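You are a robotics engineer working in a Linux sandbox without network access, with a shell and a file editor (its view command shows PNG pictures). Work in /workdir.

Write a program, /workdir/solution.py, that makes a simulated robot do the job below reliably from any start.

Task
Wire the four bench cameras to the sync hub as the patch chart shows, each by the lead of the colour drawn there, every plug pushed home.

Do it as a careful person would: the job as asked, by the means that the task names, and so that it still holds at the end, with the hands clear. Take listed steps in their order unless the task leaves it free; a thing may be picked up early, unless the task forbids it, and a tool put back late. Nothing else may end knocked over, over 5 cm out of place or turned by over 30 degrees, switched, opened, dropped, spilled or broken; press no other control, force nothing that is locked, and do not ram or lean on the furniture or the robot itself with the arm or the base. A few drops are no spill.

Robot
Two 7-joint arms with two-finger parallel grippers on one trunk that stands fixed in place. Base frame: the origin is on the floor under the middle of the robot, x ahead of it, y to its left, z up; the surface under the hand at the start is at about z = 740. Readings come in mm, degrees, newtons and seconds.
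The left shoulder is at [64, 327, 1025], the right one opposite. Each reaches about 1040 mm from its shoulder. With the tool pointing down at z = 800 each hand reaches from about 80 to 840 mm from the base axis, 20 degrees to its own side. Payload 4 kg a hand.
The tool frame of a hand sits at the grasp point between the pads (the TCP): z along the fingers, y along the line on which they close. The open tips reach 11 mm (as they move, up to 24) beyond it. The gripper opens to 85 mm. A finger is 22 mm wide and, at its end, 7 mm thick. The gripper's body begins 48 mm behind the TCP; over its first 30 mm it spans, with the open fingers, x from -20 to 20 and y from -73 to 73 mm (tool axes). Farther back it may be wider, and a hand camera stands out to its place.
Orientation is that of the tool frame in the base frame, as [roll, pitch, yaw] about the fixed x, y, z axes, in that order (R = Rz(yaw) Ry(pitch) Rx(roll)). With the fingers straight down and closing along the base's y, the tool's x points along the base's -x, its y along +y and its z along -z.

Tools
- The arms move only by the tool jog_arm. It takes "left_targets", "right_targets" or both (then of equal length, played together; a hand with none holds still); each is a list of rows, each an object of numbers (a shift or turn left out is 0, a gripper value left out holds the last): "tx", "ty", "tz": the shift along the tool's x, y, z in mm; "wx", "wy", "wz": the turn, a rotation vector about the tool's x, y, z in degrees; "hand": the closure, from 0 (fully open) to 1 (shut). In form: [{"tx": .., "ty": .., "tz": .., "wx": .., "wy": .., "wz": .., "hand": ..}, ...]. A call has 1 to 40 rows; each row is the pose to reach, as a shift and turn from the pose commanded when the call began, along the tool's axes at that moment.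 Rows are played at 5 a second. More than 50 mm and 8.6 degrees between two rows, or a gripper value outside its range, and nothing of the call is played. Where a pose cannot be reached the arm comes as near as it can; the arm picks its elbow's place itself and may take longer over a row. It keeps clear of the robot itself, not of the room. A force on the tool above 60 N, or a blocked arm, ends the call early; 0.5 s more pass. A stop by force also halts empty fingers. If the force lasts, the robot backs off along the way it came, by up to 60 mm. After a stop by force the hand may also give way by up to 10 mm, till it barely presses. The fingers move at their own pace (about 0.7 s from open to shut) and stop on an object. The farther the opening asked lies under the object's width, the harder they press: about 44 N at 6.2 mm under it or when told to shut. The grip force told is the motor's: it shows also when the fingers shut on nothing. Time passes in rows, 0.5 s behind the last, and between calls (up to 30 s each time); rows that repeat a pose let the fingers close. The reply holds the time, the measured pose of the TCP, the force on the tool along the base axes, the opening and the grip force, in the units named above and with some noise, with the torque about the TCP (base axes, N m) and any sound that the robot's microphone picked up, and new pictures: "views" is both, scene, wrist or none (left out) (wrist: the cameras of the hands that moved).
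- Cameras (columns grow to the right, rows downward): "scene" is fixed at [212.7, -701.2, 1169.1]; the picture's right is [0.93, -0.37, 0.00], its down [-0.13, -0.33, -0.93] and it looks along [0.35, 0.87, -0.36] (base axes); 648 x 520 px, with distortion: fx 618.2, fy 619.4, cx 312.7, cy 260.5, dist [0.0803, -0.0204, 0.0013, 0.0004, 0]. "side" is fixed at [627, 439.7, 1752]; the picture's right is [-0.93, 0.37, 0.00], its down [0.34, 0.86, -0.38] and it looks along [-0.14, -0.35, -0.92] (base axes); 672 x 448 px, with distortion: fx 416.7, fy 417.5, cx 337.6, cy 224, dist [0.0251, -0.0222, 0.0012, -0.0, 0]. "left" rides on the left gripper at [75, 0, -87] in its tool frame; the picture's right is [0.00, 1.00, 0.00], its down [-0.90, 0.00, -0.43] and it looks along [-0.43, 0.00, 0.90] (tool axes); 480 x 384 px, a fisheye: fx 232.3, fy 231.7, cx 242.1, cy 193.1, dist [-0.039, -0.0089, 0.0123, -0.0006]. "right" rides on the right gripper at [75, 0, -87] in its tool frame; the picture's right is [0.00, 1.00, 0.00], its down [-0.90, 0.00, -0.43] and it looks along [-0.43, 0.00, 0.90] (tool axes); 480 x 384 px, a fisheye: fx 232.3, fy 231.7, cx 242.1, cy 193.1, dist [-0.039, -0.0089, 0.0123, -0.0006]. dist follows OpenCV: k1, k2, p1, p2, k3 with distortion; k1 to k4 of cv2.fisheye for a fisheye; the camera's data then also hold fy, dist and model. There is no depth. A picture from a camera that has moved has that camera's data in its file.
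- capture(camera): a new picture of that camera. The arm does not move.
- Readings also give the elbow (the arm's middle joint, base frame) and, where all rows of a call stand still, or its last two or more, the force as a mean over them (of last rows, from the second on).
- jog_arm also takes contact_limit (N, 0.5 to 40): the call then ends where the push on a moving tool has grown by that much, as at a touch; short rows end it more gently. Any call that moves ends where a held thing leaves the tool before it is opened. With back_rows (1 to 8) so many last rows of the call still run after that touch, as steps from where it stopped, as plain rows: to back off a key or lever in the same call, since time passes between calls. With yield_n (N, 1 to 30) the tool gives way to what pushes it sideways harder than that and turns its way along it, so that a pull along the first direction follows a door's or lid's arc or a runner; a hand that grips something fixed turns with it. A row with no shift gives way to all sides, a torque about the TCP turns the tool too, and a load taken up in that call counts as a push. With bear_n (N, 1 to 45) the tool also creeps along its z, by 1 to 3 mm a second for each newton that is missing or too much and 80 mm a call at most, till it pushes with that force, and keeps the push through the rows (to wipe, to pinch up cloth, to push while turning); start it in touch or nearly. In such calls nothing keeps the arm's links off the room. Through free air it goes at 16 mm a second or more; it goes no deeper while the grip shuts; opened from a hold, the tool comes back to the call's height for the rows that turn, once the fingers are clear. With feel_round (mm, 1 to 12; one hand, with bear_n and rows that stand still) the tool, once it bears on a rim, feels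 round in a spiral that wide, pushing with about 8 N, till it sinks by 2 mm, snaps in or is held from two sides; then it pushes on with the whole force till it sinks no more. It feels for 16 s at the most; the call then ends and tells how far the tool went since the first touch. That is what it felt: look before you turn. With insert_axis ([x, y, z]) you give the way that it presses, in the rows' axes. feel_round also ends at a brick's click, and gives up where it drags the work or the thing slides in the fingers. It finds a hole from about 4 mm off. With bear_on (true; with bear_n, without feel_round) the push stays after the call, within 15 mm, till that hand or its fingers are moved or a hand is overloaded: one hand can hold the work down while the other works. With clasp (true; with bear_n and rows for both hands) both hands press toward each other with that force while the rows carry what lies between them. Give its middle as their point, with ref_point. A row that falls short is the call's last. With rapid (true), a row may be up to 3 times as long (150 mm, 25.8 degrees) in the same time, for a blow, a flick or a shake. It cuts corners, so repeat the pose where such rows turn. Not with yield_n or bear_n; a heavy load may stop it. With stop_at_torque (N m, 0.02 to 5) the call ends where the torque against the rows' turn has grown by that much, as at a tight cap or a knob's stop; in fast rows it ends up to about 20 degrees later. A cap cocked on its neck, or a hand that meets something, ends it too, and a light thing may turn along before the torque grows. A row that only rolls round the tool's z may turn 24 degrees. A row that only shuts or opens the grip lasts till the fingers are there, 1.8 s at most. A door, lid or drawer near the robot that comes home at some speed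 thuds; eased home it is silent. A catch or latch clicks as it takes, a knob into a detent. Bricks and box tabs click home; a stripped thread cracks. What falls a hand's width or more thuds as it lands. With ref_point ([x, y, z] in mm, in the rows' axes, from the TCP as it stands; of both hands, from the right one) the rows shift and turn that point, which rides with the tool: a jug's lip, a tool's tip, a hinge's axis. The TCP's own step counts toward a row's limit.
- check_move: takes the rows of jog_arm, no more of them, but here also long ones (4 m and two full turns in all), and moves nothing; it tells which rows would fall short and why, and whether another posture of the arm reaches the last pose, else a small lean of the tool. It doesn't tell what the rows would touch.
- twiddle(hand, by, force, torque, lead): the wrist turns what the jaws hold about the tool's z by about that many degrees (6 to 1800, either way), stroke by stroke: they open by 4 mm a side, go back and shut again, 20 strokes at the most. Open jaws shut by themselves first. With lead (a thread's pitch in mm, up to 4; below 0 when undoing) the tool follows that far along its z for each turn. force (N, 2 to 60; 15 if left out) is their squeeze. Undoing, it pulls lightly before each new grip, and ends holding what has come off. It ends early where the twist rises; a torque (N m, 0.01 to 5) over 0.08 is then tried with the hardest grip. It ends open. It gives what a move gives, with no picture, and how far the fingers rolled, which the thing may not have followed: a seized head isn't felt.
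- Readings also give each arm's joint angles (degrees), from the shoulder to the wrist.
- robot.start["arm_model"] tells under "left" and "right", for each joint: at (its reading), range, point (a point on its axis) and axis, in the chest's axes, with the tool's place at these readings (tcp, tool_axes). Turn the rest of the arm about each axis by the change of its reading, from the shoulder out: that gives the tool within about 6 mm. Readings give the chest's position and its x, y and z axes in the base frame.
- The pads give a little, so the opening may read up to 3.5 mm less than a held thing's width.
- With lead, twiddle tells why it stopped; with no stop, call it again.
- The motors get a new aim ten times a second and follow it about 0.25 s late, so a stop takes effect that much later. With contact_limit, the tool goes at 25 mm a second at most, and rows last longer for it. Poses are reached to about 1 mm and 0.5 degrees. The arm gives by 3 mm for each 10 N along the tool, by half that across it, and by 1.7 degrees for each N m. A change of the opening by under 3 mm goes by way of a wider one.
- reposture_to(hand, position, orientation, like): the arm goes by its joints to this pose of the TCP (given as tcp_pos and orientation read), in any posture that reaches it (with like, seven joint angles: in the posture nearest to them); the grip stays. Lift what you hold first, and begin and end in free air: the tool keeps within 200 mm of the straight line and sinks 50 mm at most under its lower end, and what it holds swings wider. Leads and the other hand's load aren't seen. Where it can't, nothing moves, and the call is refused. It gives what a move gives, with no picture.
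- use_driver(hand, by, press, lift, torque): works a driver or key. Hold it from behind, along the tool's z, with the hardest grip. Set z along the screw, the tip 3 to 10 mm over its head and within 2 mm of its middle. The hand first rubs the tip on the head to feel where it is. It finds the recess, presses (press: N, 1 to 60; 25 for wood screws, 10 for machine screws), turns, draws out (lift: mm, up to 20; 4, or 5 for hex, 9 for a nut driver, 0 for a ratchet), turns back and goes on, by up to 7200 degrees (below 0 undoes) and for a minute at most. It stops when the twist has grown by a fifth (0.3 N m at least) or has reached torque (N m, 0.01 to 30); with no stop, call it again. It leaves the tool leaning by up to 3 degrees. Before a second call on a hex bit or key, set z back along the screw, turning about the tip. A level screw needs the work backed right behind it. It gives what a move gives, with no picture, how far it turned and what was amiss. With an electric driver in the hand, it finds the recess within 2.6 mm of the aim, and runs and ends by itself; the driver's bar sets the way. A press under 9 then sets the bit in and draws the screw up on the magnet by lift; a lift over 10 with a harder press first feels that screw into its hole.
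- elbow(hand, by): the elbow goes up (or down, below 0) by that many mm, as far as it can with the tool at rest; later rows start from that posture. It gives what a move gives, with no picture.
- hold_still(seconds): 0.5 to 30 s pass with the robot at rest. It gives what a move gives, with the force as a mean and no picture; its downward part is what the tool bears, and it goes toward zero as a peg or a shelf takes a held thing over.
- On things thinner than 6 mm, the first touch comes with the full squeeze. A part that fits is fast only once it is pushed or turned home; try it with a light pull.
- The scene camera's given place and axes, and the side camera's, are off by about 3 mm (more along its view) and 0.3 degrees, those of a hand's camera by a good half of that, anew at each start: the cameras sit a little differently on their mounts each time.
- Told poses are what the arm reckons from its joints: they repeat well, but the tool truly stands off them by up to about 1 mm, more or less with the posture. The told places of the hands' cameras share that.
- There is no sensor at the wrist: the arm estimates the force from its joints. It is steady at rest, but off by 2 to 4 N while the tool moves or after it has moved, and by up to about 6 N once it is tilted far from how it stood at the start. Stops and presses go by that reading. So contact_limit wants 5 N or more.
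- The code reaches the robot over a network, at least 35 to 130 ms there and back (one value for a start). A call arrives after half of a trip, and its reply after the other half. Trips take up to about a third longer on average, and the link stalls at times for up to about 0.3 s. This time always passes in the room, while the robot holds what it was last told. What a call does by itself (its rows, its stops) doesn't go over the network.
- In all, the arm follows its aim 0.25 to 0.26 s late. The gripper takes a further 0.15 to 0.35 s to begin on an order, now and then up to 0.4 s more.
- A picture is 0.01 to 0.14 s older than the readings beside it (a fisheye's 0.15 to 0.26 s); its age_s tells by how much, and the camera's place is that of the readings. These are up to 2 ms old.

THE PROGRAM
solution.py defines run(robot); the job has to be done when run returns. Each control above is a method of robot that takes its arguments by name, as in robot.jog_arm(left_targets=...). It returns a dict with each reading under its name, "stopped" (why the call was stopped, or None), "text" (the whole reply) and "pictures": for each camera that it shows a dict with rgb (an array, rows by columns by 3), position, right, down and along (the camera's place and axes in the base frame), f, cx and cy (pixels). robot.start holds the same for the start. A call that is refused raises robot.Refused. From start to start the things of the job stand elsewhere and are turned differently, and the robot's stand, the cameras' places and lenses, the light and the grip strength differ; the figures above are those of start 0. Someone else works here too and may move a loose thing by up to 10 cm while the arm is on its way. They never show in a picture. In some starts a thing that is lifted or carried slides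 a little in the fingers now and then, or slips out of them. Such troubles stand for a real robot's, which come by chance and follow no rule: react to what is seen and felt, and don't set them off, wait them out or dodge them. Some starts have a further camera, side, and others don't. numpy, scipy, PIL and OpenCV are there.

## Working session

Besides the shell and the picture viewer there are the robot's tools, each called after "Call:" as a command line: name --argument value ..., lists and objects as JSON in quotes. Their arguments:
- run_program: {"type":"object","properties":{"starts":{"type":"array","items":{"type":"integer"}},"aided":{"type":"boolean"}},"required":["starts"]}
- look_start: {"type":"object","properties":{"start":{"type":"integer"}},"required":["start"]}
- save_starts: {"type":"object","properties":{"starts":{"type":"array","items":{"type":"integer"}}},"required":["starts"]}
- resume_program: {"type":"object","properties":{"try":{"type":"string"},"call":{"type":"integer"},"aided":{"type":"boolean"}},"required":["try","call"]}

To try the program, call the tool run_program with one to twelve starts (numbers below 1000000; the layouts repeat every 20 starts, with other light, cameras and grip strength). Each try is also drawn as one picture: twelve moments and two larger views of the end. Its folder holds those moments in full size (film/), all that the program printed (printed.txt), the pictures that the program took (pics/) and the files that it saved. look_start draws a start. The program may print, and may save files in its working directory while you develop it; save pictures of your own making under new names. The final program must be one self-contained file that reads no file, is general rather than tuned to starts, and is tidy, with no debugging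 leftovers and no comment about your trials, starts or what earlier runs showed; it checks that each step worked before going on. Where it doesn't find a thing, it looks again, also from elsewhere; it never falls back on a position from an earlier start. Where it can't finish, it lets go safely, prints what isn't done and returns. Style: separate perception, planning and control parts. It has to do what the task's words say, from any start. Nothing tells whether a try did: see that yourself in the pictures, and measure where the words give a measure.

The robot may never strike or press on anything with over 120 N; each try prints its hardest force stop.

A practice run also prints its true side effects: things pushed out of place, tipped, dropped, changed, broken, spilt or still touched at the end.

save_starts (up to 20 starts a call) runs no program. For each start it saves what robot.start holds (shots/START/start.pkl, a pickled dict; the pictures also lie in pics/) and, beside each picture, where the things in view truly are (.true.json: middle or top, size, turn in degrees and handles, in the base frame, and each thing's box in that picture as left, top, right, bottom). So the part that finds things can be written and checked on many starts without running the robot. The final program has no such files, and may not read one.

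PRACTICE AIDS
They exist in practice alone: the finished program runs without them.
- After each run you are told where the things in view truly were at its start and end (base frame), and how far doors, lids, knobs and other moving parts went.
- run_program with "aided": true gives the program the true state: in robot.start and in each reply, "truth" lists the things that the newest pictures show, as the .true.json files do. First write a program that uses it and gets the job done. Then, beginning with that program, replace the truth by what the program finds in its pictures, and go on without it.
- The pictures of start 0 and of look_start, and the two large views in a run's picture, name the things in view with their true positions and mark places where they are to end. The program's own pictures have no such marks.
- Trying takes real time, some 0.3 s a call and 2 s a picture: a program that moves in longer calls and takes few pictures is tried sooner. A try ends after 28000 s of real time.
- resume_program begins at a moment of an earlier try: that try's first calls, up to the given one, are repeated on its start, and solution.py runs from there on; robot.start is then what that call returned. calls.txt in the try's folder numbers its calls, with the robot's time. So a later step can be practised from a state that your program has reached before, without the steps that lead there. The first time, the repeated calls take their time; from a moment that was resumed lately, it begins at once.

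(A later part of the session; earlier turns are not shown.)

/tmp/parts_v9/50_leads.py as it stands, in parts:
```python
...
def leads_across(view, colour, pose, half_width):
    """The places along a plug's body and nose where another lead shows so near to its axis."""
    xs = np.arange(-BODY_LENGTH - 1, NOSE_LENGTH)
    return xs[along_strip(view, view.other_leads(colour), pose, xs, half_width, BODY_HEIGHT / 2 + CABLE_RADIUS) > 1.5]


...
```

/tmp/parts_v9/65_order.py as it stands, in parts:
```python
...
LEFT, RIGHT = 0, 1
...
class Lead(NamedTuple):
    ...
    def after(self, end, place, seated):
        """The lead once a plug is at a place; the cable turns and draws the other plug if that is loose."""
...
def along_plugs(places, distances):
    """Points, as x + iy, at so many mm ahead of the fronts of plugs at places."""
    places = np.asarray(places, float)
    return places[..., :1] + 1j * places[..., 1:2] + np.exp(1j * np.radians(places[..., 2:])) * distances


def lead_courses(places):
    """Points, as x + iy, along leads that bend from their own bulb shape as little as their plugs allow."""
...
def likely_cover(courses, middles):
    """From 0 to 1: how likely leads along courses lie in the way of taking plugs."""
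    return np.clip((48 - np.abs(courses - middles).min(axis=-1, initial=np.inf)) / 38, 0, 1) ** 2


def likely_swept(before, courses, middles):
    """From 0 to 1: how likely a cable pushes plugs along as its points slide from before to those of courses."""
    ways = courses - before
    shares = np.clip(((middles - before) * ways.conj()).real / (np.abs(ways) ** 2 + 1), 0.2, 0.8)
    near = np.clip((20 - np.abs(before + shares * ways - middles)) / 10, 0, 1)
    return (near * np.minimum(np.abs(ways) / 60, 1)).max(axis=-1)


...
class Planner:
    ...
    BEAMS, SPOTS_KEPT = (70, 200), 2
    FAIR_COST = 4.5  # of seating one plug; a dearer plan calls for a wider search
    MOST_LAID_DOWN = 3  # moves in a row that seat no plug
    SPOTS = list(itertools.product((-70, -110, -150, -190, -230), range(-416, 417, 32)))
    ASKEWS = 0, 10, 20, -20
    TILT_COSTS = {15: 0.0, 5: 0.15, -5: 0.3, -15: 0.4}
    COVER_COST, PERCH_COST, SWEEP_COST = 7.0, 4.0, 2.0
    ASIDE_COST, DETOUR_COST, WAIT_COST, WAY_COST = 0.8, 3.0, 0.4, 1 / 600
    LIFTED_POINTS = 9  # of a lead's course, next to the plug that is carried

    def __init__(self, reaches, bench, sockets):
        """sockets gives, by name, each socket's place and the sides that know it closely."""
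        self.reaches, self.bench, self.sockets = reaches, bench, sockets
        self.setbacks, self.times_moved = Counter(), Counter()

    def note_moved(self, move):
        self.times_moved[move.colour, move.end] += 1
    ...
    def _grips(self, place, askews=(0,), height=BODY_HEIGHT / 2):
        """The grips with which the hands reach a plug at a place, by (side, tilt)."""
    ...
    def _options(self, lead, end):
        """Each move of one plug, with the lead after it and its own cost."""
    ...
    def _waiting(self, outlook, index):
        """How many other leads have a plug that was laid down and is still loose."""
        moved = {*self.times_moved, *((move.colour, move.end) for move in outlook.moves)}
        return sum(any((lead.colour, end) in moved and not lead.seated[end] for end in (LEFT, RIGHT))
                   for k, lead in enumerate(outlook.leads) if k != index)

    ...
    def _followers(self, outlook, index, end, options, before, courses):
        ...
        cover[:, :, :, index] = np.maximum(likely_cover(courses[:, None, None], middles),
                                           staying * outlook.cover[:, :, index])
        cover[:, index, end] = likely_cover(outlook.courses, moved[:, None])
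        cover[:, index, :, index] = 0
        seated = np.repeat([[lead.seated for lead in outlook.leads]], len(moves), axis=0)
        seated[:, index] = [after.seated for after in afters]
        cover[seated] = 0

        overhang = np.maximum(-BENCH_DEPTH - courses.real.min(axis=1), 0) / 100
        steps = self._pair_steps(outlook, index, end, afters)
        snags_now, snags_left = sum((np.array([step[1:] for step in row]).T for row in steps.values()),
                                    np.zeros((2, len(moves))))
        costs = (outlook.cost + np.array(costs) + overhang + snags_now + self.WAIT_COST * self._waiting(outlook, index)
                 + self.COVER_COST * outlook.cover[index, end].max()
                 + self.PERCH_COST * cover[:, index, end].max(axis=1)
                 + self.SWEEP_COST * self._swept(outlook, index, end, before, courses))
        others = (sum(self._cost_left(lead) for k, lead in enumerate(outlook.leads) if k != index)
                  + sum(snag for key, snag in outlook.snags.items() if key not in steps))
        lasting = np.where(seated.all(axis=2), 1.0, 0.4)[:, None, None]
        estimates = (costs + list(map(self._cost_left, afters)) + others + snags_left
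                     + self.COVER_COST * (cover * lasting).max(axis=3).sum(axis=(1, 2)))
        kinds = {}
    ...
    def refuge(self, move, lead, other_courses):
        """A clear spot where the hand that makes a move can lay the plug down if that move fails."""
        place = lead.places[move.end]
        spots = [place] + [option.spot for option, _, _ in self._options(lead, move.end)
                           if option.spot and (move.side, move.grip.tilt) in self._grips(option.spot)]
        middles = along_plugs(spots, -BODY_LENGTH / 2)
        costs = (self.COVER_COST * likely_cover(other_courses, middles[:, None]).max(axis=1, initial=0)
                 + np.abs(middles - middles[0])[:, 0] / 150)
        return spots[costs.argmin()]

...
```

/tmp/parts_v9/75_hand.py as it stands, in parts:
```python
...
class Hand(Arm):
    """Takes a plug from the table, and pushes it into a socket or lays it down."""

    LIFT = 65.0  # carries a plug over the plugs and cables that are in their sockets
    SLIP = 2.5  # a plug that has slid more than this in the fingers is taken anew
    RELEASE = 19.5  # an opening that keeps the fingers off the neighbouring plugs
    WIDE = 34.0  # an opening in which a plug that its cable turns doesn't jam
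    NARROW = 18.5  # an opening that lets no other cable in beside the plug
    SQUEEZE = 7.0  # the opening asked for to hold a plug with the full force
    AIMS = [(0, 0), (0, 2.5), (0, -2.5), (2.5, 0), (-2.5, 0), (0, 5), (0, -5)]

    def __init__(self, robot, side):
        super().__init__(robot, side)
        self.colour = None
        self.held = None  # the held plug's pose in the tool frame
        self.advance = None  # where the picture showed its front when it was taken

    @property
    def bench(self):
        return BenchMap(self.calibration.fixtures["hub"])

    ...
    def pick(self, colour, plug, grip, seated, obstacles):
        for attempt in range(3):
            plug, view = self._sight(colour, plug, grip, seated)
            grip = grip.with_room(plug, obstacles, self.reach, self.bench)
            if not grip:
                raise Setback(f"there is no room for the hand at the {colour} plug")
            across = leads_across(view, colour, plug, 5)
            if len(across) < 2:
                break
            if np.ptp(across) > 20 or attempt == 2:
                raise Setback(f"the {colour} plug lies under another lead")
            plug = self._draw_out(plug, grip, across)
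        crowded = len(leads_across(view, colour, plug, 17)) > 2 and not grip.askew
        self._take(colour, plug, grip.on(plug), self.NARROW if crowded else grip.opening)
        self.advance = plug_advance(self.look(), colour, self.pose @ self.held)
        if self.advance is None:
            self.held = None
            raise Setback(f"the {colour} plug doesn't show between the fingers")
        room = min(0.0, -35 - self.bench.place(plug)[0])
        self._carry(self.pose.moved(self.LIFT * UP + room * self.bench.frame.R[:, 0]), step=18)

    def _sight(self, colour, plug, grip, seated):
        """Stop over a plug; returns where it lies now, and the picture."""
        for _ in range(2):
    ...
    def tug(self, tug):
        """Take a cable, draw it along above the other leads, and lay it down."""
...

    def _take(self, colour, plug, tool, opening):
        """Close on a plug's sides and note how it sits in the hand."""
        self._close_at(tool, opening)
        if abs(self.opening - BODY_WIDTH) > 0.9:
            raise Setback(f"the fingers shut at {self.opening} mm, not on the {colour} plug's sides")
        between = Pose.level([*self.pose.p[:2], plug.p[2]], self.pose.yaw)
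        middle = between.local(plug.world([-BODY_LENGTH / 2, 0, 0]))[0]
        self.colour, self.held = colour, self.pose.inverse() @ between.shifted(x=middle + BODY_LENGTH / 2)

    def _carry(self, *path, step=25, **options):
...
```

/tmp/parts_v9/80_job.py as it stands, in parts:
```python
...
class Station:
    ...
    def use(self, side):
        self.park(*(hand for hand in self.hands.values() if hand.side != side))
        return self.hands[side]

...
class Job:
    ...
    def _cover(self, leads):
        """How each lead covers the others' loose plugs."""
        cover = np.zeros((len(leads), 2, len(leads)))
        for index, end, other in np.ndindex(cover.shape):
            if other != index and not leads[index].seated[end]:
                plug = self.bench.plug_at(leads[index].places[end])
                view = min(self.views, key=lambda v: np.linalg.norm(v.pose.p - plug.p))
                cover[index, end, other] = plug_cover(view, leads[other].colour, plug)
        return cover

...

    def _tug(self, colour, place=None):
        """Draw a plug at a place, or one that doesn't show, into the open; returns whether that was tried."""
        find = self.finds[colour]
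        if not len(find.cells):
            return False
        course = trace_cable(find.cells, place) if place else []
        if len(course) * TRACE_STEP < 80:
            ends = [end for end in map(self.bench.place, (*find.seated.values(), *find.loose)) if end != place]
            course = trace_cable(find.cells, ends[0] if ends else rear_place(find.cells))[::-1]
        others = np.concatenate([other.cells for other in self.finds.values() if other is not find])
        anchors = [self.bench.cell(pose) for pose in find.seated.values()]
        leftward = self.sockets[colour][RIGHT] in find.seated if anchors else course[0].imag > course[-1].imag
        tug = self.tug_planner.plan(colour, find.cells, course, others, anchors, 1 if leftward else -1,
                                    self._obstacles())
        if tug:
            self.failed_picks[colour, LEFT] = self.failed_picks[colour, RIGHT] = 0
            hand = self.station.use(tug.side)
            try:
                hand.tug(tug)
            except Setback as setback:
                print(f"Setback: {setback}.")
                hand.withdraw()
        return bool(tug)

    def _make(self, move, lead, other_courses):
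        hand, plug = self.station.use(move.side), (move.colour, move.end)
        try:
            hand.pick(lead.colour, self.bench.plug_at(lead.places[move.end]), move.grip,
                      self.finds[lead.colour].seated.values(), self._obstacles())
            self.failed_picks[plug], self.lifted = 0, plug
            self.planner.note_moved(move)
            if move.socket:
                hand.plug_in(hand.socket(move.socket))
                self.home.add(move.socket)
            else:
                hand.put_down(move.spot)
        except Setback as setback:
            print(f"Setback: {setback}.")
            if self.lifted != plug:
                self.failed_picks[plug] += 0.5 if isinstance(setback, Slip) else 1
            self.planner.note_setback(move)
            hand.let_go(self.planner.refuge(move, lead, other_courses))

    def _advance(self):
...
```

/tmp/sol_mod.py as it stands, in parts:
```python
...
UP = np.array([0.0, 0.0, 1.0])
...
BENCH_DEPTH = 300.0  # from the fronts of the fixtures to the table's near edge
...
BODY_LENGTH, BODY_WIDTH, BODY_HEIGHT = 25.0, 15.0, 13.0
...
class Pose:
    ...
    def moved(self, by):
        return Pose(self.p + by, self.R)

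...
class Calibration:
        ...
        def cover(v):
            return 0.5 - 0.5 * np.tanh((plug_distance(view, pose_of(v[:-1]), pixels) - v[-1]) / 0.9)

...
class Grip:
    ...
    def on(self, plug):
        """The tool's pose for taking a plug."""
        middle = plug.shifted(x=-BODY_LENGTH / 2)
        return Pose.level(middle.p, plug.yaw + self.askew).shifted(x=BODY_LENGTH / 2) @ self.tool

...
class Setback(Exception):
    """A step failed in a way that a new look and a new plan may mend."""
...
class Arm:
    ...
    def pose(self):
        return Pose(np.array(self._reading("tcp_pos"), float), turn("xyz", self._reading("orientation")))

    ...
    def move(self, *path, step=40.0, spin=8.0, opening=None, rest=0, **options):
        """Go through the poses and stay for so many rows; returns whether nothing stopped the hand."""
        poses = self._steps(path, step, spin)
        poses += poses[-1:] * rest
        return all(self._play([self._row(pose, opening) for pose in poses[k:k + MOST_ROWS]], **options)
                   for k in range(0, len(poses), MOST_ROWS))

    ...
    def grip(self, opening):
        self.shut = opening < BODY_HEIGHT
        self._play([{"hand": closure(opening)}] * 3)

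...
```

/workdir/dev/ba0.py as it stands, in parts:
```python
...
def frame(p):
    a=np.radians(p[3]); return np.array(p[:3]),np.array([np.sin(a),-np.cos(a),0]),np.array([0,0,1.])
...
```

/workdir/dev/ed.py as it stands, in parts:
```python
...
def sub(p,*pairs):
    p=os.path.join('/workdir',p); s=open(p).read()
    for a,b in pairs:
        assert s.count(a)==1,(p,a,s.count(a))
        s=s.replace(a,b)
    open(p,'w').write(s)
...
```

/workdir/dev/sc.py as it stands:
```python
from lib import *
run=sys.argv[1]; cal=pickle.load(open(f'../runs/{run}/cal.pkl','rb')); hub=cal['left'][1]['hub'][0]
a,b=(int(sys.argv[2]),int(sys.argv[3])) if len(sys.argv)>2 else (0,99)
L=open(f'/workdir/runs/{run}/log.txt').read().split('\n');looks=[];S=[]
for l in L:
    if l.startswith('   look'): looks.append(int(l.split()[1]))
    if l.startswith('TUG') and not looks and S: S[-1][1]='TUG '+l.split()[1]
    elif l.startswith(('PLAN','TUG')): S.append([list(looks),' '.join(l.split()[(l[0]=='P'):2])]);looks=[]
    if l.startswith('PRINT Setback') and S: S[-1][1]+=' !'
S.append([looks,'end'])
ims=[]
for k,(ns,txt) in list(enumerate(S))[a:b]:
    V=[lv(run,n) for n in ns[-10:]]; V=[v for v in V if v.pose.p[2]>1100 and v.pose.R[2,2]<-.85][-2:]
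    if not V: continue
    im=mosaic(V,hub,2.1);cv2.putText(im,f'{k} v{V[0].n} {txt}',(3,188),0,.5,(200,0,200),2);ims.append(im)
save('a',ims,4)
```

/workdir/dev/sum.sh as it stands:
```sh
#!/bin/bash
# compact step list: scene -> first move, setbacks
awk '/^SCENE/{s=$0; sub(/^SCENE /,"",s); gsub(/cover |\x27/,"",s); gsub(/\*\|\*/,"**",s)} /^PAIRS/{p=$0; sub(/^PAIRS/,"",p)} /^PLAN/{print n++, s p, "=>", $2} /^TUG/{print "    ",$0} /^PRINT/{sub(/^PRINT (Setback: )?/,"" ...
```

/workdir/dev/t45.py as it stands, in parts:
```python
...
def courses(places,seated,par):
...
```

```bash
cd /workdir/dev; cat > /tmp/e.py <<'E'
from ed import *
sub('parts/65_order.py',
("""def likely_swept(""","""def overhangs(courses):
    \"\"\"How far leads along courses reach over the table's near edge; a hanging cable rolls its plug.\"\"\"
    return np.maximum(-BENCH_DEPTH - courses.real.min(axis=-1), 0)


def likely_swept("""),
("""        overhang = np.maximum(-BENCH_DEPTH - courses.real.min(axis=1), 0) / 100
""",""),
("""        costs = (outlook.cost + np.array(costs) + overhang + snags_now + self.WAIT_COST * self._waiting(outlook, index)
""","""        costs = (outlook.cost + np.array(costs) + snags_now + self.WAIT_COST * self._waiting(outlook, index)
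                 + (overhangs(courses) / self.FAIR_OVERHANG) ** 2
"""),
("""    LIFTED_POINTS = 9""","""    FAIR_OVERHANG = 45.0  # costs as much as a move
    LIFTED_POINTS = 9"""),
("""        place = lead.places[move.end]
        spots = [place] + [option.spot for option, _, _ in self._options(lead, move.end)
                           if option.spot and (move.side, move.grip.tilt) in self._grips(option.spot)]
        middles = along_plugs(spots, -BODY_LENGTH / 2)
        costs = (self.COVER_COST * likely_cover(other_courses, middles[:, None]).max(axis=1, initial=0)
                 + np.abs(middles - middles[0])[:, 0] / 150)
""","""        leads = [lead] + [after for option, after, _ in self._options(lead, move.end)
                          if option.spot and (move.side, move.grip.tilt) in self._grips(option.spot)]
        spots = [after.places[move.end] for after in leads]
        middles = along_plugs(spots, -BODY_LENGTH / 2)
        costs = (self.COVER_COST * likely_cover(other_courses, middles[:, None]).max(axis=1, initial=0)
                 + (overhangs(lead_courses([after.places for after in leads])) / self.FAIR_OVERHANG) ** 2
                 + np.abs(middles - middles[0])[:, 0] / 150)
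"""))
sub('parts/75_hand.py',
("""        self._carry(self.pose.moved(self.LIFT * UP + room * self.bench.frame.R[:, 0]), step=18)
""","""        self._carry(self.pose.moved(self.LIFT * UP + room * self.bench.frame.R[:, 0]), step=18)
        if self.opening < (BODY_WIDTH + BODY_HEIGHT) / 2:
            raise Setback(f"the {colour} plug lay on its side")
"""),
("""        \"\"\"Close on a plug's sides and note""","""        \"\"\"Close on a plug's body and note"""),
("""        if abs(self.opening - BODY_WIDTH) > 0.9:
            raise Setback(f"the fingers shut at {self.opening} mm, not on the {colour} plug's sides")
""","""        if not BODY_HEIGHT - 0.9 < self.opening < BODY_WIDTH + 0.9:
            raise Setback(f"the fingers shut at {self.opening} mm, not on the {colour} plug's body")
"""))
sub('parts/80_job.py',
("""        \"\"\"How each lead covers the others' loose plugs.\"\"\"
""","""        \"\"\"How each lead covers the others' loose plugs, and hinders its own as failed picks tell.\"\"\"
"""),
("""            if other != index and not leads[index].seated[end]:
""","""            if other == index:
                cover[index, end, other] = 0.3 * max(self.failed_picks[leads[index].colour, end] - 1, 0)
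            elif not leads[index].seated[end]:
"""),
("""            self.failed_picks[colour, LEFT] = self.failed_picks[colour, RIGHT] = 0
            hand = self.station.use(tug.side)
""","""            self._forget_failed_picks(colour)
            hand = self.station.use(tug.side)
"""),
("""            self.failed_picks[plug], self.lifted = 0, plug
""","""            self.lifted = plug
            self._forget_failed_picks(lead.colour)
"""),
("""    def _tug(self, colour, place=None):
""","""    def _forget_failed_picks(self, colour):
        self.failed_picks[colour, LEFT] = self.failed_picks[colour, RIGHT] = 0

    def _tug(self, colour, place=None):
"""))
E
export OMP_NUM_THREADS=1; V=1 python3 t36.py > /tmp/before.txt; PYTHONPATH=$PYTHONPATH:. python3 /tmp/e.py; V=1 python3 t36.py > /tmp/after.txt; for f in before after; do echo $f; cut -c1-200 /tmp/$f.txt; done; grep -h "shut at" ../runs/02[0-8]*/printed.txt | sed 's/.*shut at //; s/ mm.*plug.*/ plug/; s/ mm.*cable.*/ cable/' | sort -n | uniq -c
```

```text
before
0 21.4 yR>3 bL>4 yL>(-70,192) gR>(-70,-64) gL>2 gR>C yL>A rL>(-190,64) rR>5 rL>B bR>D
1 39.2 yR>(-110,-96) bR>(-110,-224) bL>(-190,-192) yR>3 rL>(-70,-96) rR>(-150,-128) rL>B rR>5 bL>4 bR>D gR>(-110,320) yL>A gR>(-110,0) gL>2 gR>C
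2 19.2 bL>4 yR>3 gR>(-70,-64) gL>2 gR>C yL>A rL>(-70,96) rR>(-70,-64) rL>B rR>5 bR>D
3 22.7 yR>3 bL>4 yL>(-70,224) gR>(-230,0) gL>2 gR>C yL>A rL>(-190,64) rR>5 rL>B bR>D
4 24.3 bL>4 gR>(-70,-64) gL>(-150,-32) yL>A yR>3 gL>2 gR>(-70,-224) rL>(-150,0) rR>5 rL>B gR>C bR>D
5 27.1 yR>3 gR>(-70,128) gL>(-110,192) gR>C gL>2 yL>A bL>4 rL>(-230,32) rR>5 rL>B bR>D
6 38.6 rL>(-230,-64) bL>(-190,320) bR>(-70,224) yR>3 rR>(-70,-128) rL>B bR>(-70,-64) bL>4 bR>D gR>(-150,0) gL>2 gR>C rR>5 yL>A
7 24.9 yR>3 gR>(-150,0) gL>2 bR>(-110,-256) gR>C yL>A rL>(-110,0) rR>5 rL>B bR>D bL>4
8 21.0 yR>3 bL>4 gR>(-70,-64) gL>2 gR>C yL>A rR>(-110,-352) rL>(-230,32) rR>5 rL>B bR>D
9 31.6 bR>(-190,-192) yR>3 bL>4 rL>(-70,-96) rR>(-150,-128) rL>B rR>5 gR>(-70,128) gL>(-190,160) bR>D gR>C gL>2 yL>A
10 26.6 bL>4 yR>3 yL>(-110,160) bR>(-70,-224) gR>(-70,-64) gL>2 gR>C yL>A rL>(-230,0) rR>5 rL>B bR>D
11 16.9 yR>3 bL>4 gR>(-150,-96) gL>2 gR>C yL>A rL>(-190,64) rR>5 rL>B bR>D
12 31.0 bR>(-150,-224) yR>3 yL>(-70,192) bL>4 gR>(-110,-96) gL>2 gR>C yL>A rL>(-230,32) rR>5 rL>B bR>D
13 21.1 yR>3 bL>4 rL>(-70,64) rR>5 rL>B bR>D gR>(-70,-128) gL>(-110,32) gR>C gL>2 yL>A
14 25.7 yR>(-150,-96) yL>(-70,128) bL>4 yR>3 gR>(-70,-64) gL>2 gR>C yL>A rL>(-190,64) rR>5 rL>B bR>D
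15 20.5 bL>4 yR>3 gR>(-70,64) gL>(-150,96) gR>C gL>2 yL>A rL>(-70,96) rR>5 rL>B bR>D
16 34.6 bL>4 gR>(-190,-32) yR>3 gL>2 gR>C yL>A rL>(-70,96) rR>(-70,-128) rL>B rR>(-70,96) bR>D rR>5
17 26.3 bR>(-70,-256) bL>4 yR>3 rL>(-110,64) rR>5 rL>B bR>D gL>(-110,352) gR>(-230,-32) gL>2 gR>C yL>A
18 35.4 yR>(-190,-64) bL>(-110,32) yR>3 bL>4 rR>(-70,-384) rL>(-110,-320) bR>D gR>(-150,0) gL>2 gR>C yL>A rL>(-110,0) rR>5 rL>B
19 21.8 bL>4 rL>(-70,64) rR>5 yL>(-70,256) rL>B bR>D gR>(-110,0) gL>2 gR>C yL>A yR>3
0:21.4 1:39.2 2:19.2 3:22.7 4:24.3 5:27.1 6:38.6 7:24.9 8:21.0 9:31.6 10:26.6 11:16.9 12:31.0 13:21.1 14:25.7 15:20.5 16:34.6 17:26.3 18:35.4 19:21.8 | mean 26.49 time 13.7
after
0 21.3 yR>3 bL>4 yL>(-70,192) gR>(-70,-64) gL>2 gR>C yL>A rL>(-190,64) rR>5 rL>B bR>D
1 40.0 yR>(-110,-96) bR>(-110,-224) bL>(-190,-192) yR>3 rL>(-70,-96) rR>(-110,-160) rL>B rR>5 bL>4 bR>D gR>(-110,320) yL>A gR>(-110,0) gL>2 gR>C
2 20.4 bL>4 yR>3 gR>(-70,-64) gL>2 gR>C rL>(-70,96) rR>(-70,-64) rL>B rR>5 yL>A bR>D
3 22.8 yR>3 bL>4 yL>(-70,224) gR>(-230,0) gL>2 gR>C yL>A rL>(-190,64) rR>5 rL>B bR>D
4 24.3 bL>4 gR>(-70,-64) gL>(-150,-32) yL>A yR>3 gL>2 gR>(-70,-224) rL>(-150,0) rR>5 rL>B gR>C bR>D
5 27.2 yR>3 bL>4 rL>(-70,-64) rR>(-70,-192) rL>B rR>5 bR>D gR>(-110,0) gL>2 gR>C yL>A
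6 40.5 rL>(-150,64) bR>(-70,-384) rR>5 bL>4 rL>B bR>D yR>3 gR>(-110,32) gL>(-70,256) gR>(-70,-128) gL>2 gR>C yL>A
7 24.9 yR>3 gR>(-150,0) gL>2 bR>(-110,-256) gR>C yL>A rL>(-110,0) rR>5 rL>B bR>D bL>4
8 21.9 yR>3 bL>4 gR>(-70,-64) gL>2 gR>C yL>A rR>(-110,-352) rL>(-230,32) rR>5 rL>B bR>D
9 31.6 bR>(-150,-192) yR>3 bL>4 rL>(-150,0) rR>5 rL>B bR>D gR>(-110,0) gL>2 gR>C yL>A
10 27.1 bL>4 yR>3 yL>(-110,160) bR>(-70,-224) gR>(-70,-64) gL>2 gR>C yL>A rL>(-230,0) rR>5 rL>B bR>D
11 16.9 yR>3 bL>4 gR>(-150,-96) gL>2 gR>C yL>A rL>(-190,64) rR>5 rL>B bR>D
12 30.4 bR>(-150,-224) yR>3 yL>(-70,192) bL>4 gR>(-110,-96) gL>2 gR>C yL>A rL>(-190,64) rR>5 rL>B bR>D
13 21.1 yR>3 bL>4 rL>(-70,64) rR>5 rL>B bR>D gR>(-70,-128) gL>(-110,32) gR>C gL>2 yL>A
14 25.6 yR>(-150,-96) yL>(-70,128) bL>4 yR>3 gR>(-70,-64) gL>2 gR>C yL>A rL>(-190,64) rR>5 rL>B bR>D
15 20.4 bL>4 yR>3 gR>(-70,64) gL>(-150,96) gR>C gL>2 yL>A rL>(-70,96) rR>5 rL>B bR>D
16 34.6 bL>4 yR>3 gR>(-110,-96) gL>2 gR>C yL>A rL>(-70,96) rR>(-70,-128) rL>B rR>(-70,96) bR>D rR>5
17 26.9 bR>(-70,-256) bL>4 yR>3 rL>(-110,64) rR>5 rL>B bR>D gR>(-70,64) gL>(-70,256) gR>(-70,-128) gL>2 gR>C yL>A
18 34.0 yR>(-110,-64) bL>(-70,64) yR>3 bL>4 rR>(-70,-352) rL>(-150,-320) bR>D gR>(-150,0) gL>2 gR>C yL>A rL>(-230,0) rR>5 rL>B
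19 21.8 bL>4 rL>(-70,64) rR>5 yL>(-70,256) rL>B bR>D gR>(-110,0) gL>2 gR>C yL>A yR>3
0:21.3 1:40.0 2:20.4 3:22.8 4:24.3 5:27.2 6:40.5 7:24.9 8:21.9 9:31.6 10:27.1 11:16.9 12:30.4 13:21.1 14:25.6 15:20.4 16:34.6 17:26.9 18:34.0 19:21.8 | mean 26.69 time 16.6
      1 12.8 cable
      4 12.8 plug
     25 13.3 plug
      1 19.2 plug
      1 19.7 plug
```

```bash
cd /workdir/dev; grep -c "FAIR_OVERHANG" ../parts/65_order.py; grep -c "lay on its side" ../parts/75_hand.py; grep -c _forget_failed ../parts/80_job.py; cat build.sh; python3 mkresume.py 028_start186; cat dbg_save.py /tmp/resume_part.py > /tmp/dbg_res.py; ./build.sh /tmp/dbg_res.py; cd ..; python3 -c "import solution" && tail -c 300 solution.py; rm -f log.txt
```

```text
3
1
3
#!/bin/bash
# usage: build.sh [extra files...]
cd /workdir; cat parts/*.py "$@" > solution.py; python3 -m py_compile solution.py && wc -l solution.py
2232 solution.py
lf.station.hub=self.station.hands['left'].calibration.fixtures['hub']
    _pk.dump(_cal,open('cal.pkl','wb'))
    return {'A':('yellow',3),'B':('red',5),'C':('green',2),'D':('blue',4)}
Survey.run=_sr3
_run3=run
def run(robot):
    for k,v in _st.items(): robot.start.setdefault(k,v)
    _run3(robot)
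```

Call:
resume_program --try "028_start186" --call 109

```text
start 186: the program ran to its end; ended at 647 s after 282 calls; force stops 0; side effects: none; picture: runs/029_start186/film.png
truly, at the start (base frame, mm): yellow patch lead middle [384.0, 15.0, 743.0]; yellow plug middle [478.0, 104.0, 746.0], turned -65.0 degrees; yellow plug middle [512.0, 31.0, 746.0], turned -65.0 degrees; red patch lead middle [303.0, -239.0, 744.0]; red plug middle [426.0, -243.0, 747.0], turned -114.0 degrees; red plug middle [405.0, -338.0, 746.0], turned -118.0 degrees; green patch lead middle [311.0, 288.0, 743.0]; green plug middle [429.0, 341.0, 746.0], turned -84.0 degrees; green plug middle [438.0, 261.0, 746.0], turned -84.0 degrees; blue patch lead middle [304.0, -117.0, 744.0]; blue plug middle [401.0, -25.0, 747.0], turned -62.0 degrees; blue plug middle [428.0, -100.0, 746.0], turned -64.0 degrees; patch chart middle [775.0, 73.0, 918.0], turned -90.0 degrees
truly, at the end (base frame, mm): yellow patch lead middle [438.0, 139.0, 759.0]; yellow plug middle [547.0, 290.0, 782.0], turned -90.0 degrees; yellow plug middle [546.0, -3.0, 782.0], turned -90.0 degrees; red patch lead middle [432.0, 57.0, 756.0]; red plug middle [547.0, 170.0, 782.0], turned -90.0 degrees; red plug middle [546.0, -71.0, 782.0], turned -90.0 degrees; green patch lead middle [431.0, -89.0, 758.0]; green plug middle [547.0, 31.0, 782.0], turned -90.0 degrees; green plug middle [546.0, -210.0, 782.0], turned -90.0 degrees; blue patch lead middle [439.0, -182.0, 758.0]; blue plug middle [546.0, -38.0, 782.0], turned -90.0 degrees; blue plug middle [546.0, -329.0, 783.0], turned -93.0 degrees; patch chart middle [775.0, 73.0, 918.0], turned -90.0 degrees
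Setback: the fingers shut at 19.6 mm, not on the red plug's body.
Setback: the fingers shut at 19.6 mm, not on the red plug's body.
All four cameras are wired as the chart shows.
```

```bash
cd /workdir; dev/sum.sh 029_start186; cd dev; python3 sc.py 029_start186 0 8
```

```text
0 y:-67,128,17|* r:-268,-22,66|-142,-325,-30 g:-117,363,8|-108,283,6 b:-82,178,-4|-142,166,17 [] => rLl>(-110,64,45)
     ! the fingers shut at 19.6 mm, not on the red plug's body.
1 y:-66,128,17|* r:-266,-24,65|-142,-325,-30 g:-116,363,8|-107,283,6 b:-82,178,-4|-142,166,17 [] => rLr>(-110,64,45)
     ! the fingers shut at 19.6 mm, not on the red plug's body.
2 y:-66,128,18|* r:-264,-26,64|-142,-325,-30 g:-116,362,7|-107,283,6 b:-81,177,-4|-142,165,16 [rL<r0.3] => rLl(5,0)>(-110,64,45)
     TUG red ('right', (-292, -79, 65), (-240, -153, 20))
3 y:-66,128,17|* r:-184,-128,30|-142,-324,-26 g:-117,362,7|-107,283,6 b:-82,178,-4|-142,165,16 [] => rLl(5,0)>(-110,64,45)
4 y:-66,128,18|* r:-107,64,46|-146,-318,-63 g:-117,363,8|-108,283,6 b:-82,178,-4|-142,166,17 [] yr1r => rRr>5
5 y:-67,128,17|* r:-104,56,30|* g:-116,363,7|-108,283,6 b:-82,178,-4|-142,165,16 [] yr1r => bRl>(-70,-128,-45)
6 y:-66,128,17|* r:-104,55,30|* g:-116,363,8|-107,283,6 b:-79,181,35|-67,-129,-48 [] yr1r yb0b rb0b => bLl>4
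7 y:-67,128,17|* r:-102,62,27|* g:-117,363,8|-108,283,6 b:*|-59,-120,-34 [] yr1r yb0b rb1b => bRr>D
8 y:-67,128,17|* r:-102,57,31|* g:-117,363,8|-107,283,6 b:** [] yr1r yb0b rb1b => rLl(5,0)>B
9 y:-67,129,17|* r:** g:-116,363,7|-108,283,6 b:** [] yr0r yb0b rb1b => gRl>(-110,224,0)
10 y:-66,129,18|* r:** g:-116,363,10|-108,223,-4 b:** [] yr0r yb0b rb1b => gLl>(-70,288,-30)
11 y:-66,128,17|* r:** g:-68,289,-28|-106,220,-20 b:** [] yr0r yb0b rb1b => gRl>(-190,-96,-45)
12 y:-66,128,18|* r:** g:-103,243,43|-189,-98,-53 b:** [] yr0r yb0b rb1b gb1 => gLl>2
13 y:-67,129,17|* r:** g:*|-188,-100,-61 b:** [] yr0r yg1g yb0b rg1g rb1b gb1 => gRr>C
14 y:-66,128,17|* r:** g:** b:** [] yr0r yg1g yb0b rg1g rb1b gb1g => yLl>A
     ! All four cameras are wired as the chart shows.
```

View /workdir/view/a.png

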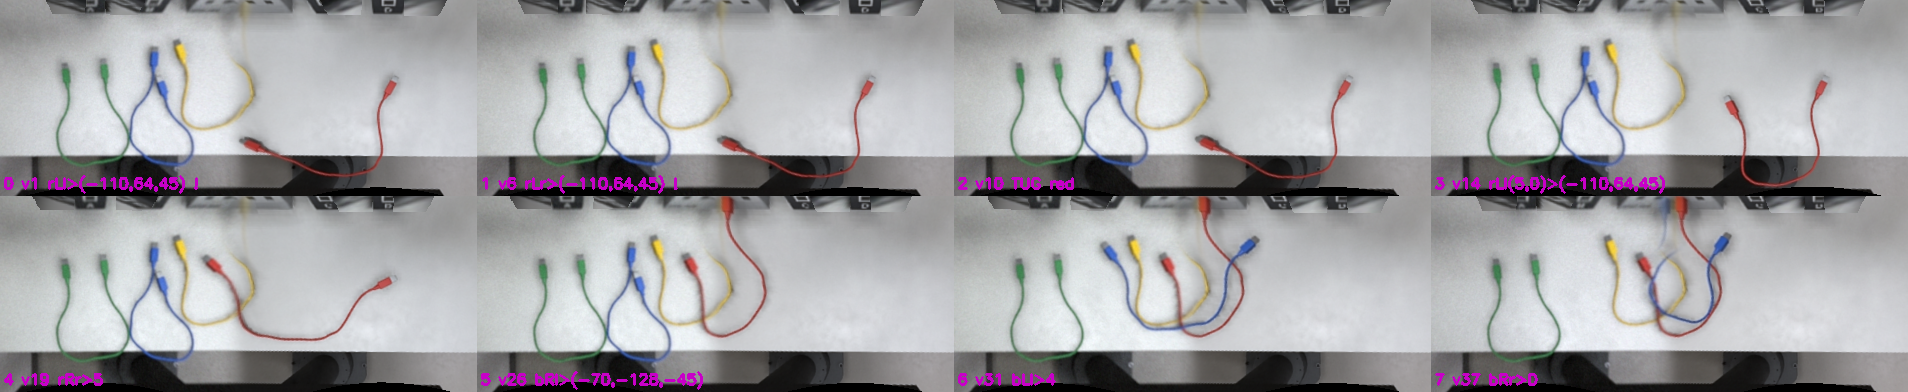

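```bash
cd /workdir/dev; cat > /tmp/e.py <<'E'
from ed import *
sub('parts/75_hand.py',
("""        crowded = len(leads_across(view, colour, plug, 17)) > 2 and not grip.askew
        self._take(colour, plug, grip.on(plug), self.NARROW if crowded else grip.opening)
""","""        crowded = len(leads_across(view, colour, plug, 17)) > 2
        self._take(colour, plug, grip.on(plug), self.NARROW if crowded and not grip.askew else grip.opening,
                   BODY_WIDTH if crowded else math.hypot(BODY_WIDTH, BODY_HEIGHT))
        upright = abs(self.opening - BODY_WIDTH) < self.LEEWAY
"""),
("""        if self.opening < (BODY_WIDTH + BODY_HEIGHT) / 2:
            raise Setback(f"the {colour} plug lay on its side")
""","""        if not upright:
            raise Setback(f"the {colour} plug had rolled over")
"""),
("""    def _take(self, colour, plug, tool, opening):
""","""    def _take(self, colour, plug, tool, opening, widest=BODY_WIDTH):
"""),
("""        if not BODY_HEIGHT - 0.9 < self.opening < BODY_WIDTH + 0.9:
""","""        if not BODY_HEIGHT - self.LEEWAY < self.opening < widest + self.LEEWAY:
"""),
("""    AIMS = [""","""    LEEWAY = 0.9  # of the opening's reading on a plug
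    AIMS = ["""))
E
PYTHONPATH=$PYTHONPATH:. python3 /tmp/e.py; ./build.sh /tmp/dbg_res.py; grep -n "def plug_advance" -A32 ../parts/50_leads.py
```

```text
2235 solution.py
93:def plug_advance(view, colour, pose):
94-    """How far ahead of a pose the picture shows a plug's front edge; None if it shows none."""
95-    edge = Sighting(view, view.chroma(colour), PLUG_FRONT, pose, 10)
96-    if edge.share < 0.6:
97-        return None
98-    here, ahead = np.median(edge.misses(pose)), np.median(edge.misses(pose.shifted(x=1)))
99-    return float(here / (here - ahead))
100-
101-
102-def along_strip(view, mask, pose, xs, half_width, height=0.0):
103-    """For places along a plug's axis, how many mm of a mask show within so far to its sides."""
104-    x, y = np.meshgrid(xs, np.arange(-half_width, half_width + 1))
105-    return view.sample(mask, pose.world(np.stack([x, y, 0 * x + height], axis=-1)))[0].sum(axis=0)
106-
107-
108-def plug_cover(view, colour, pose):
109-    """From 0 to 1: how much of a colour lies where the fingers would take a plug."""
110-    area = along_strip(view, view.mask(colour), pose, np.arange(-36, 12), 17).sum()
111-    return float(np.clip((area - 20) / 80, 0, 1))
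112-
113-
114-def leads_across(view, colour, pose, half_width):
115-    """The places along a plug's body and nose where another lead shows so near to its axis."""
116-    xs = np.arange(-BODY_LENGTH - 1, NOSE_LENGTH)
117-    return xs[along_strip(view, view.other_leads(colour), pose, xs, half_width, BODY_HEIGHT / 2 + CABLE_RADIUS) > 1.5]
118-
119-
120-class BenchMap:
121-    """The part of the table in front of the fixtures; a place on it is (x, y, yaw) from the hub."""
122-
123-    STEP = 2.0
124-
125-    def __init__(self, hub):
```

Call:
resume_program --try "028_start186" --call 134

```text
start 186: the program ran to its end; ended at 679 s after 255 calls; force stops 0; side effects: none; picture: runs/030_start186/film.png
truly, at the start (base frame, mm): yellow patch lead middle [384.0, 15.0, 743.0]; yellow plug middle [478.0, 104.0, 746.0], turned -65.0 degrees; yellow plug middle [512.0, 31.0, 746.0], turned -65.0 degrees; red patch lead middle [303.0, -239.0, 744.0]; red plug middle [426.0, -243.0, 747.0], turned -114.0 degrees; red plug middle [405.0, -338.0, 746.0], turned -118.0 degrees; green patch lead middle [311.0, 288.0, 743.0]; green plug middle [429.0, 341.0, 746.0], turned -84.0 degrees; green plug middle [438.0, 261.0, 746.0], turned -84.0 degrees; blue patch lead middle [304.0, -117.0, 744.0]; blue plug middle [401.0, -25.0, 747.0], turned -62.0 degrees; blue plug middle [428.0, -100.0, 746.0], turned -64.0 degrees; patch chart middle [775.0, 73.0, 918.0], turned -90.0 degrees
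truly, at the end (base frame, mm): yellow patch lead middle [439.0, 141.0, 756.0]; yellow plug middle [547.0, 290.0, 782.0], turned -90.0 degrees; yellow plug middle [546.0, -3.0, 782.0], turned -90.0 degrees; red patch lead middle [432.0, 43.0, 757.0]; red plug middle [547.0, 170.0, 782.0], turned -90.0 degrees; red plug middle [546.0, -71.0, 782.0], turned -90.0 degrees; green patch lead middle [431.0, -88.0, 759.0]; green plug middle [547.0, 31.0, 782.0], turned -90.0 degrees; green plug middle [546.0, -210.0, 782.0], turned -90.0 degrees; blue patch lead middle [440.0, -183.0, 758.0]; blue plug middle [546.0, -38.0, 782.0], turned -90.0 degrees; blue plug middle [546.0, -330.0, 782.0], turned -90.0 degrees; patch chart middle [775.0, 73.0, 918.0], turned -90.0 degrees
Setback: the red plug had rolled over.
Setback: the right hand was stopped: stopped in row 3 (right hand): the held thing left the tool; the commanded pose is now the measured one.
All four cameras are wired as the chart shows.
```

```bash
cd /workdir; dev/sum.sh 030_start186 | head -8; sed -n 1,45p runs/030_start186/log.txt | cut -c1-200; cd dev; python3 sc.py 030_start186 0 4
```

```text
0 y:-67,128,18|* r:-272,-28,64|-142,-324,-29 g:-117,362,7|-108,282,6 b:-82,177,-4|-142,165,17 [] => rLl>(-110,64,45)
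     ! the red plug had rolled over.
1 y:-66,129,18|* r:-152,28,55|-143,-324,-42 g:-117,363,8|-108,283,6 b:-82,178,-4|-142,165,16 [] yr1y => rRr>5
     ! the right hand was stopped: stopped in row 3 (right hand): the held thing left the tool; the commanded pose is now the measured one.
2 y:-67,128,18|* r:-153,27,55|-130,-310,-39 g:-117,363,8|-107,283,6 b:-82,177,-4|-142,165,16 [] yr1y => rRr(5,0)>5
3 y:-66,128,17|* r:-147,32,38|* g:-116,363,7|-107,283,6 b:-81,177,-4|-142,165,16 [] yr1y => bRl>(-150,-96,-45)
4 y:-67,128,17|* r:-148,32,38|* g:-116,363,8|-107,283,6 b:-82,178,19|-149,-98,-45 [] yr1y rb0b => bLl>4
5 y:-66,128,17|* r:-148,33,39|* g:-116,363,8|-107,283,6 b:*|-143,-108,-32 [rL<b0.8, bR<r0.6] yr1y yb0b rb1b => bRr>D
   look 1 left
   look 2 right
   #3 l 270.2 8 [383.9  88.  895.8] -0.3 F [-1.5  0.9  0.7] w 23.1 E [290, 335, 1378] j [1, 34, -53, 106, 32, 56, 113]
   look 3 left
UPPER 3 yellow blue []
   #5 l 272.4 6 [385.9 213.8 896.5] -0.3 F [-1.1  1.6  0.8] w 23.1 E [235, 413, 1398] j [-23, 28, -58, 116, 30, 52, 129]
   look 4 left
UPPER 4 green blue []
SCENE y:-67,128,18|* r:-272,-28,64|-142,-324,-29 g:-117,362,7|-108,282,6 b:-82,177,-4|-142,165,17 cover []
PAIRS
PLAN rLl>(-110,64,45) rRr>5 bRl>(-70,-128,-45) bLl>4 bRr>D rLl>B gRl>(-70,256,15) gLl>(-150,288,15) gRl>(-70,-96,-45) gLl>2 gRr>C yLl>A 24.1
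  mem 236 13
   #7 l 285.5 11 [279.2 -65.6 843.6] 64.0 F [-1.6  0.  -1.2] w 25.2 E [173, 87, 1349] j [66, 40, -4, 92, 16, 60, 38]
   look 5 left
   #9 l 286.7 2 [278.4 -58.3 789.9] 64.5 F [-2.2  0.7 -0.5] w 25.2 E [184, 65, 1327] j [66, 44, -3, 95, 16, 52, 36]
   #10 l 288.1 3 [279.3 -58.4 770.2] 64.4 F [-2.5  0.4 -0.4] w 25.2 E [188, 55, 1317] j [66, 46, -3, 96, 17, 50, 35] contact_limit
   #11 l 290.3 3 [279.2 -58.4 770.1] 64.5 F [-2.   0.2 -0.3] w 13.3 E [188, 55, 1316] j [66, 46, -3, 96, 17, 50, 35]
   look 6 left
   advance red 2.3
   #13 l 291.7 4 [278.6 -58.  835.5] 64.5 F [-2.3  0.3 -0.2] w 13.3 E [172, 87, 1350] j [66, 40, -3, 94, 15, 58, 38]
PRINT Setback: the red plug had rolled over.
   #14 l 293.9 8 [396.7  -1.1 785.2] 45.3 F [-0.5  0.3 -1.8] w 13.3 E [242, 108, 1333] j [52, 43, -4, 100, 26, 43, 60]
   #15 l 295.2 4 [395.5  -1.6 769.4] 44.9 F [-0.6  0.5 -0.7] w 12.8 E [248, 100, 1323] j [52, 45, -4, 100, 27, 42, 60] contact_limit
   #16 l 296.8 3 [395.5  -1.7 769.5] 44.9 F [-1.2  0.9 -0.6] w 34.0 E [250, 101, 1322] j [52, 45, -4, 99, 26, 42, 60]
   #17 l 298.7 7 [373.9 -22.1 839.6] 44.8 F [-1.   0.7 -0.8] w 34.0 E [221, 125, 1355] j [53, 38, -7, 96, 24, 53, 61]
   #18 l 300.6 7 [352.6 -43.8 909.5] 44.9 F [-2.5  0.8 -0.1] w 34.0 E [193, 142, 1377] j [56, 33, -8, 89, 20, 64, 63]
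   #19 l 303.5 11 [ 436.4  280.8 1025.3] -0.3 F [-1.7 -0.4 -1.2] w 34.0 E [170, 424, 1420] j [-37, 21, -61, 96, 19, 74, 153]
   look 7 left
   look 8 right
   #22 l 306.7 6 [385.1 212.8 895.7] -0.2 F [-1.  -1.  -0.8] w 34.0 E [229, 401, 1404] j [-20, 26, -54, 117, 28, 50, 131]
   look 9 left
UPPER 9 green blue []
SCENE y:-66,129,18|* r:-152,28,55|-143,-324,-42 g:-117,363,8|-108,283,6 b:-82,178,-4|-142,165,16 cover []
PAIRS yr1y
PLAN rRr>5 bRl>(-150,-96,-45) bLl>4 bRr>D gLl>(-70,384,-15) gRl(5,0)>(-150,352,-15) yLl>A rLl(5,0)>B gRl(5,0)>(-110,0,-45) gLl>2 gRr>C 33.2
  mem 309 36
   #24 l 330.5 6 [ 436.   280.7 1026.2] 0.2 F [ 0.4  0.4 -2. ] w 34.0 E [170, 424, 1420] j [-37, 21, -61, 96, 19, 74, 153]
   #25 r 332.9 8 [ 401.2 -330.6  844.4] -41.8 F [-0.1 -0.5 -0.8] w 26.0 E [207, -349, 1419] j [-5, 21, -19, 132, 46, 26, 85]
   look 10 right
   #27 r 334.2 2 [ 399.9 -329.5  791.2] -43.5 F [-1.1  0.4 -0.1] w 26.0 E [263, -306, 1393] j [8, 29, -4, 135, 65, 16, 62]
   #28 r 335.6 3 [ 400.2 -328.9  768.6] -43.0 F [-1.4 -1.1 -1.1] w 26.0 E [283, -267, 1376] j [17, 33, 8, 136, 79, 8, 48] contact_limit
   #29 r 337.1 3 [ 400.1 -328.8  768.6] -43.0 F [-1.3 -1.2 -0.8] w 14.8 E [283, -267, 1376] j [17, 33, 8, 137, 79, 8, 48]
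   look 11 right
   advance red -1.6
   #31 r 338.6 4 [ 400.  -328.7  833.5] -43.1 F [-1.8 -0.6 -0.5] w 13.9 E [219, -341, 1414] j [-2, 22, -17, 133, 50, 25, 79]
```

View /workdir/view/a.png

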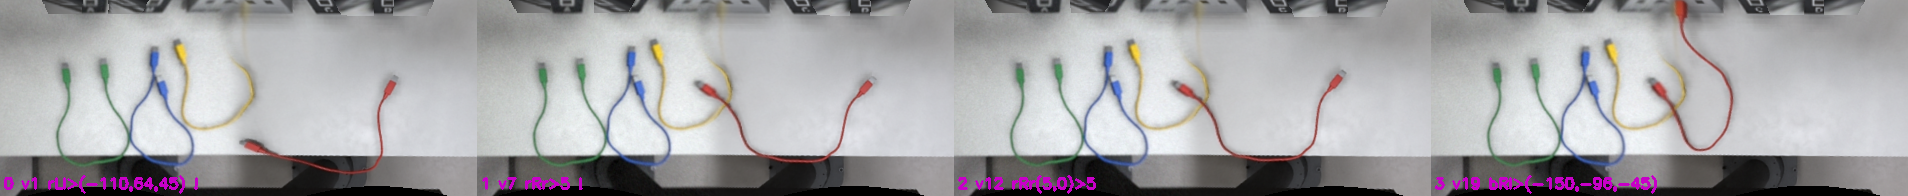

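```bash
cd /workdir/dev; cat > /tmp/e.py <<'E'
from ed import *
sub('parts/80_job.py',
("""                self.failed_picks[plug] += 0.5 if isinstance(setback, Slip) else 1
""","""                self.failed_picks[plug] += 0.5 if isinstance(setback, Slip) else 1
            if hand.held:
                self.lifted = plug
"""))
E
PYTHONPATH=$PYTHONPATH:. python3 /tmp/e.py; ./build.sh dev/dbg_save.py; rm -rf /tmp/parts_v10; cp -r ../parts /tmp/parts_v10
```

```text
2223 solution.py
```

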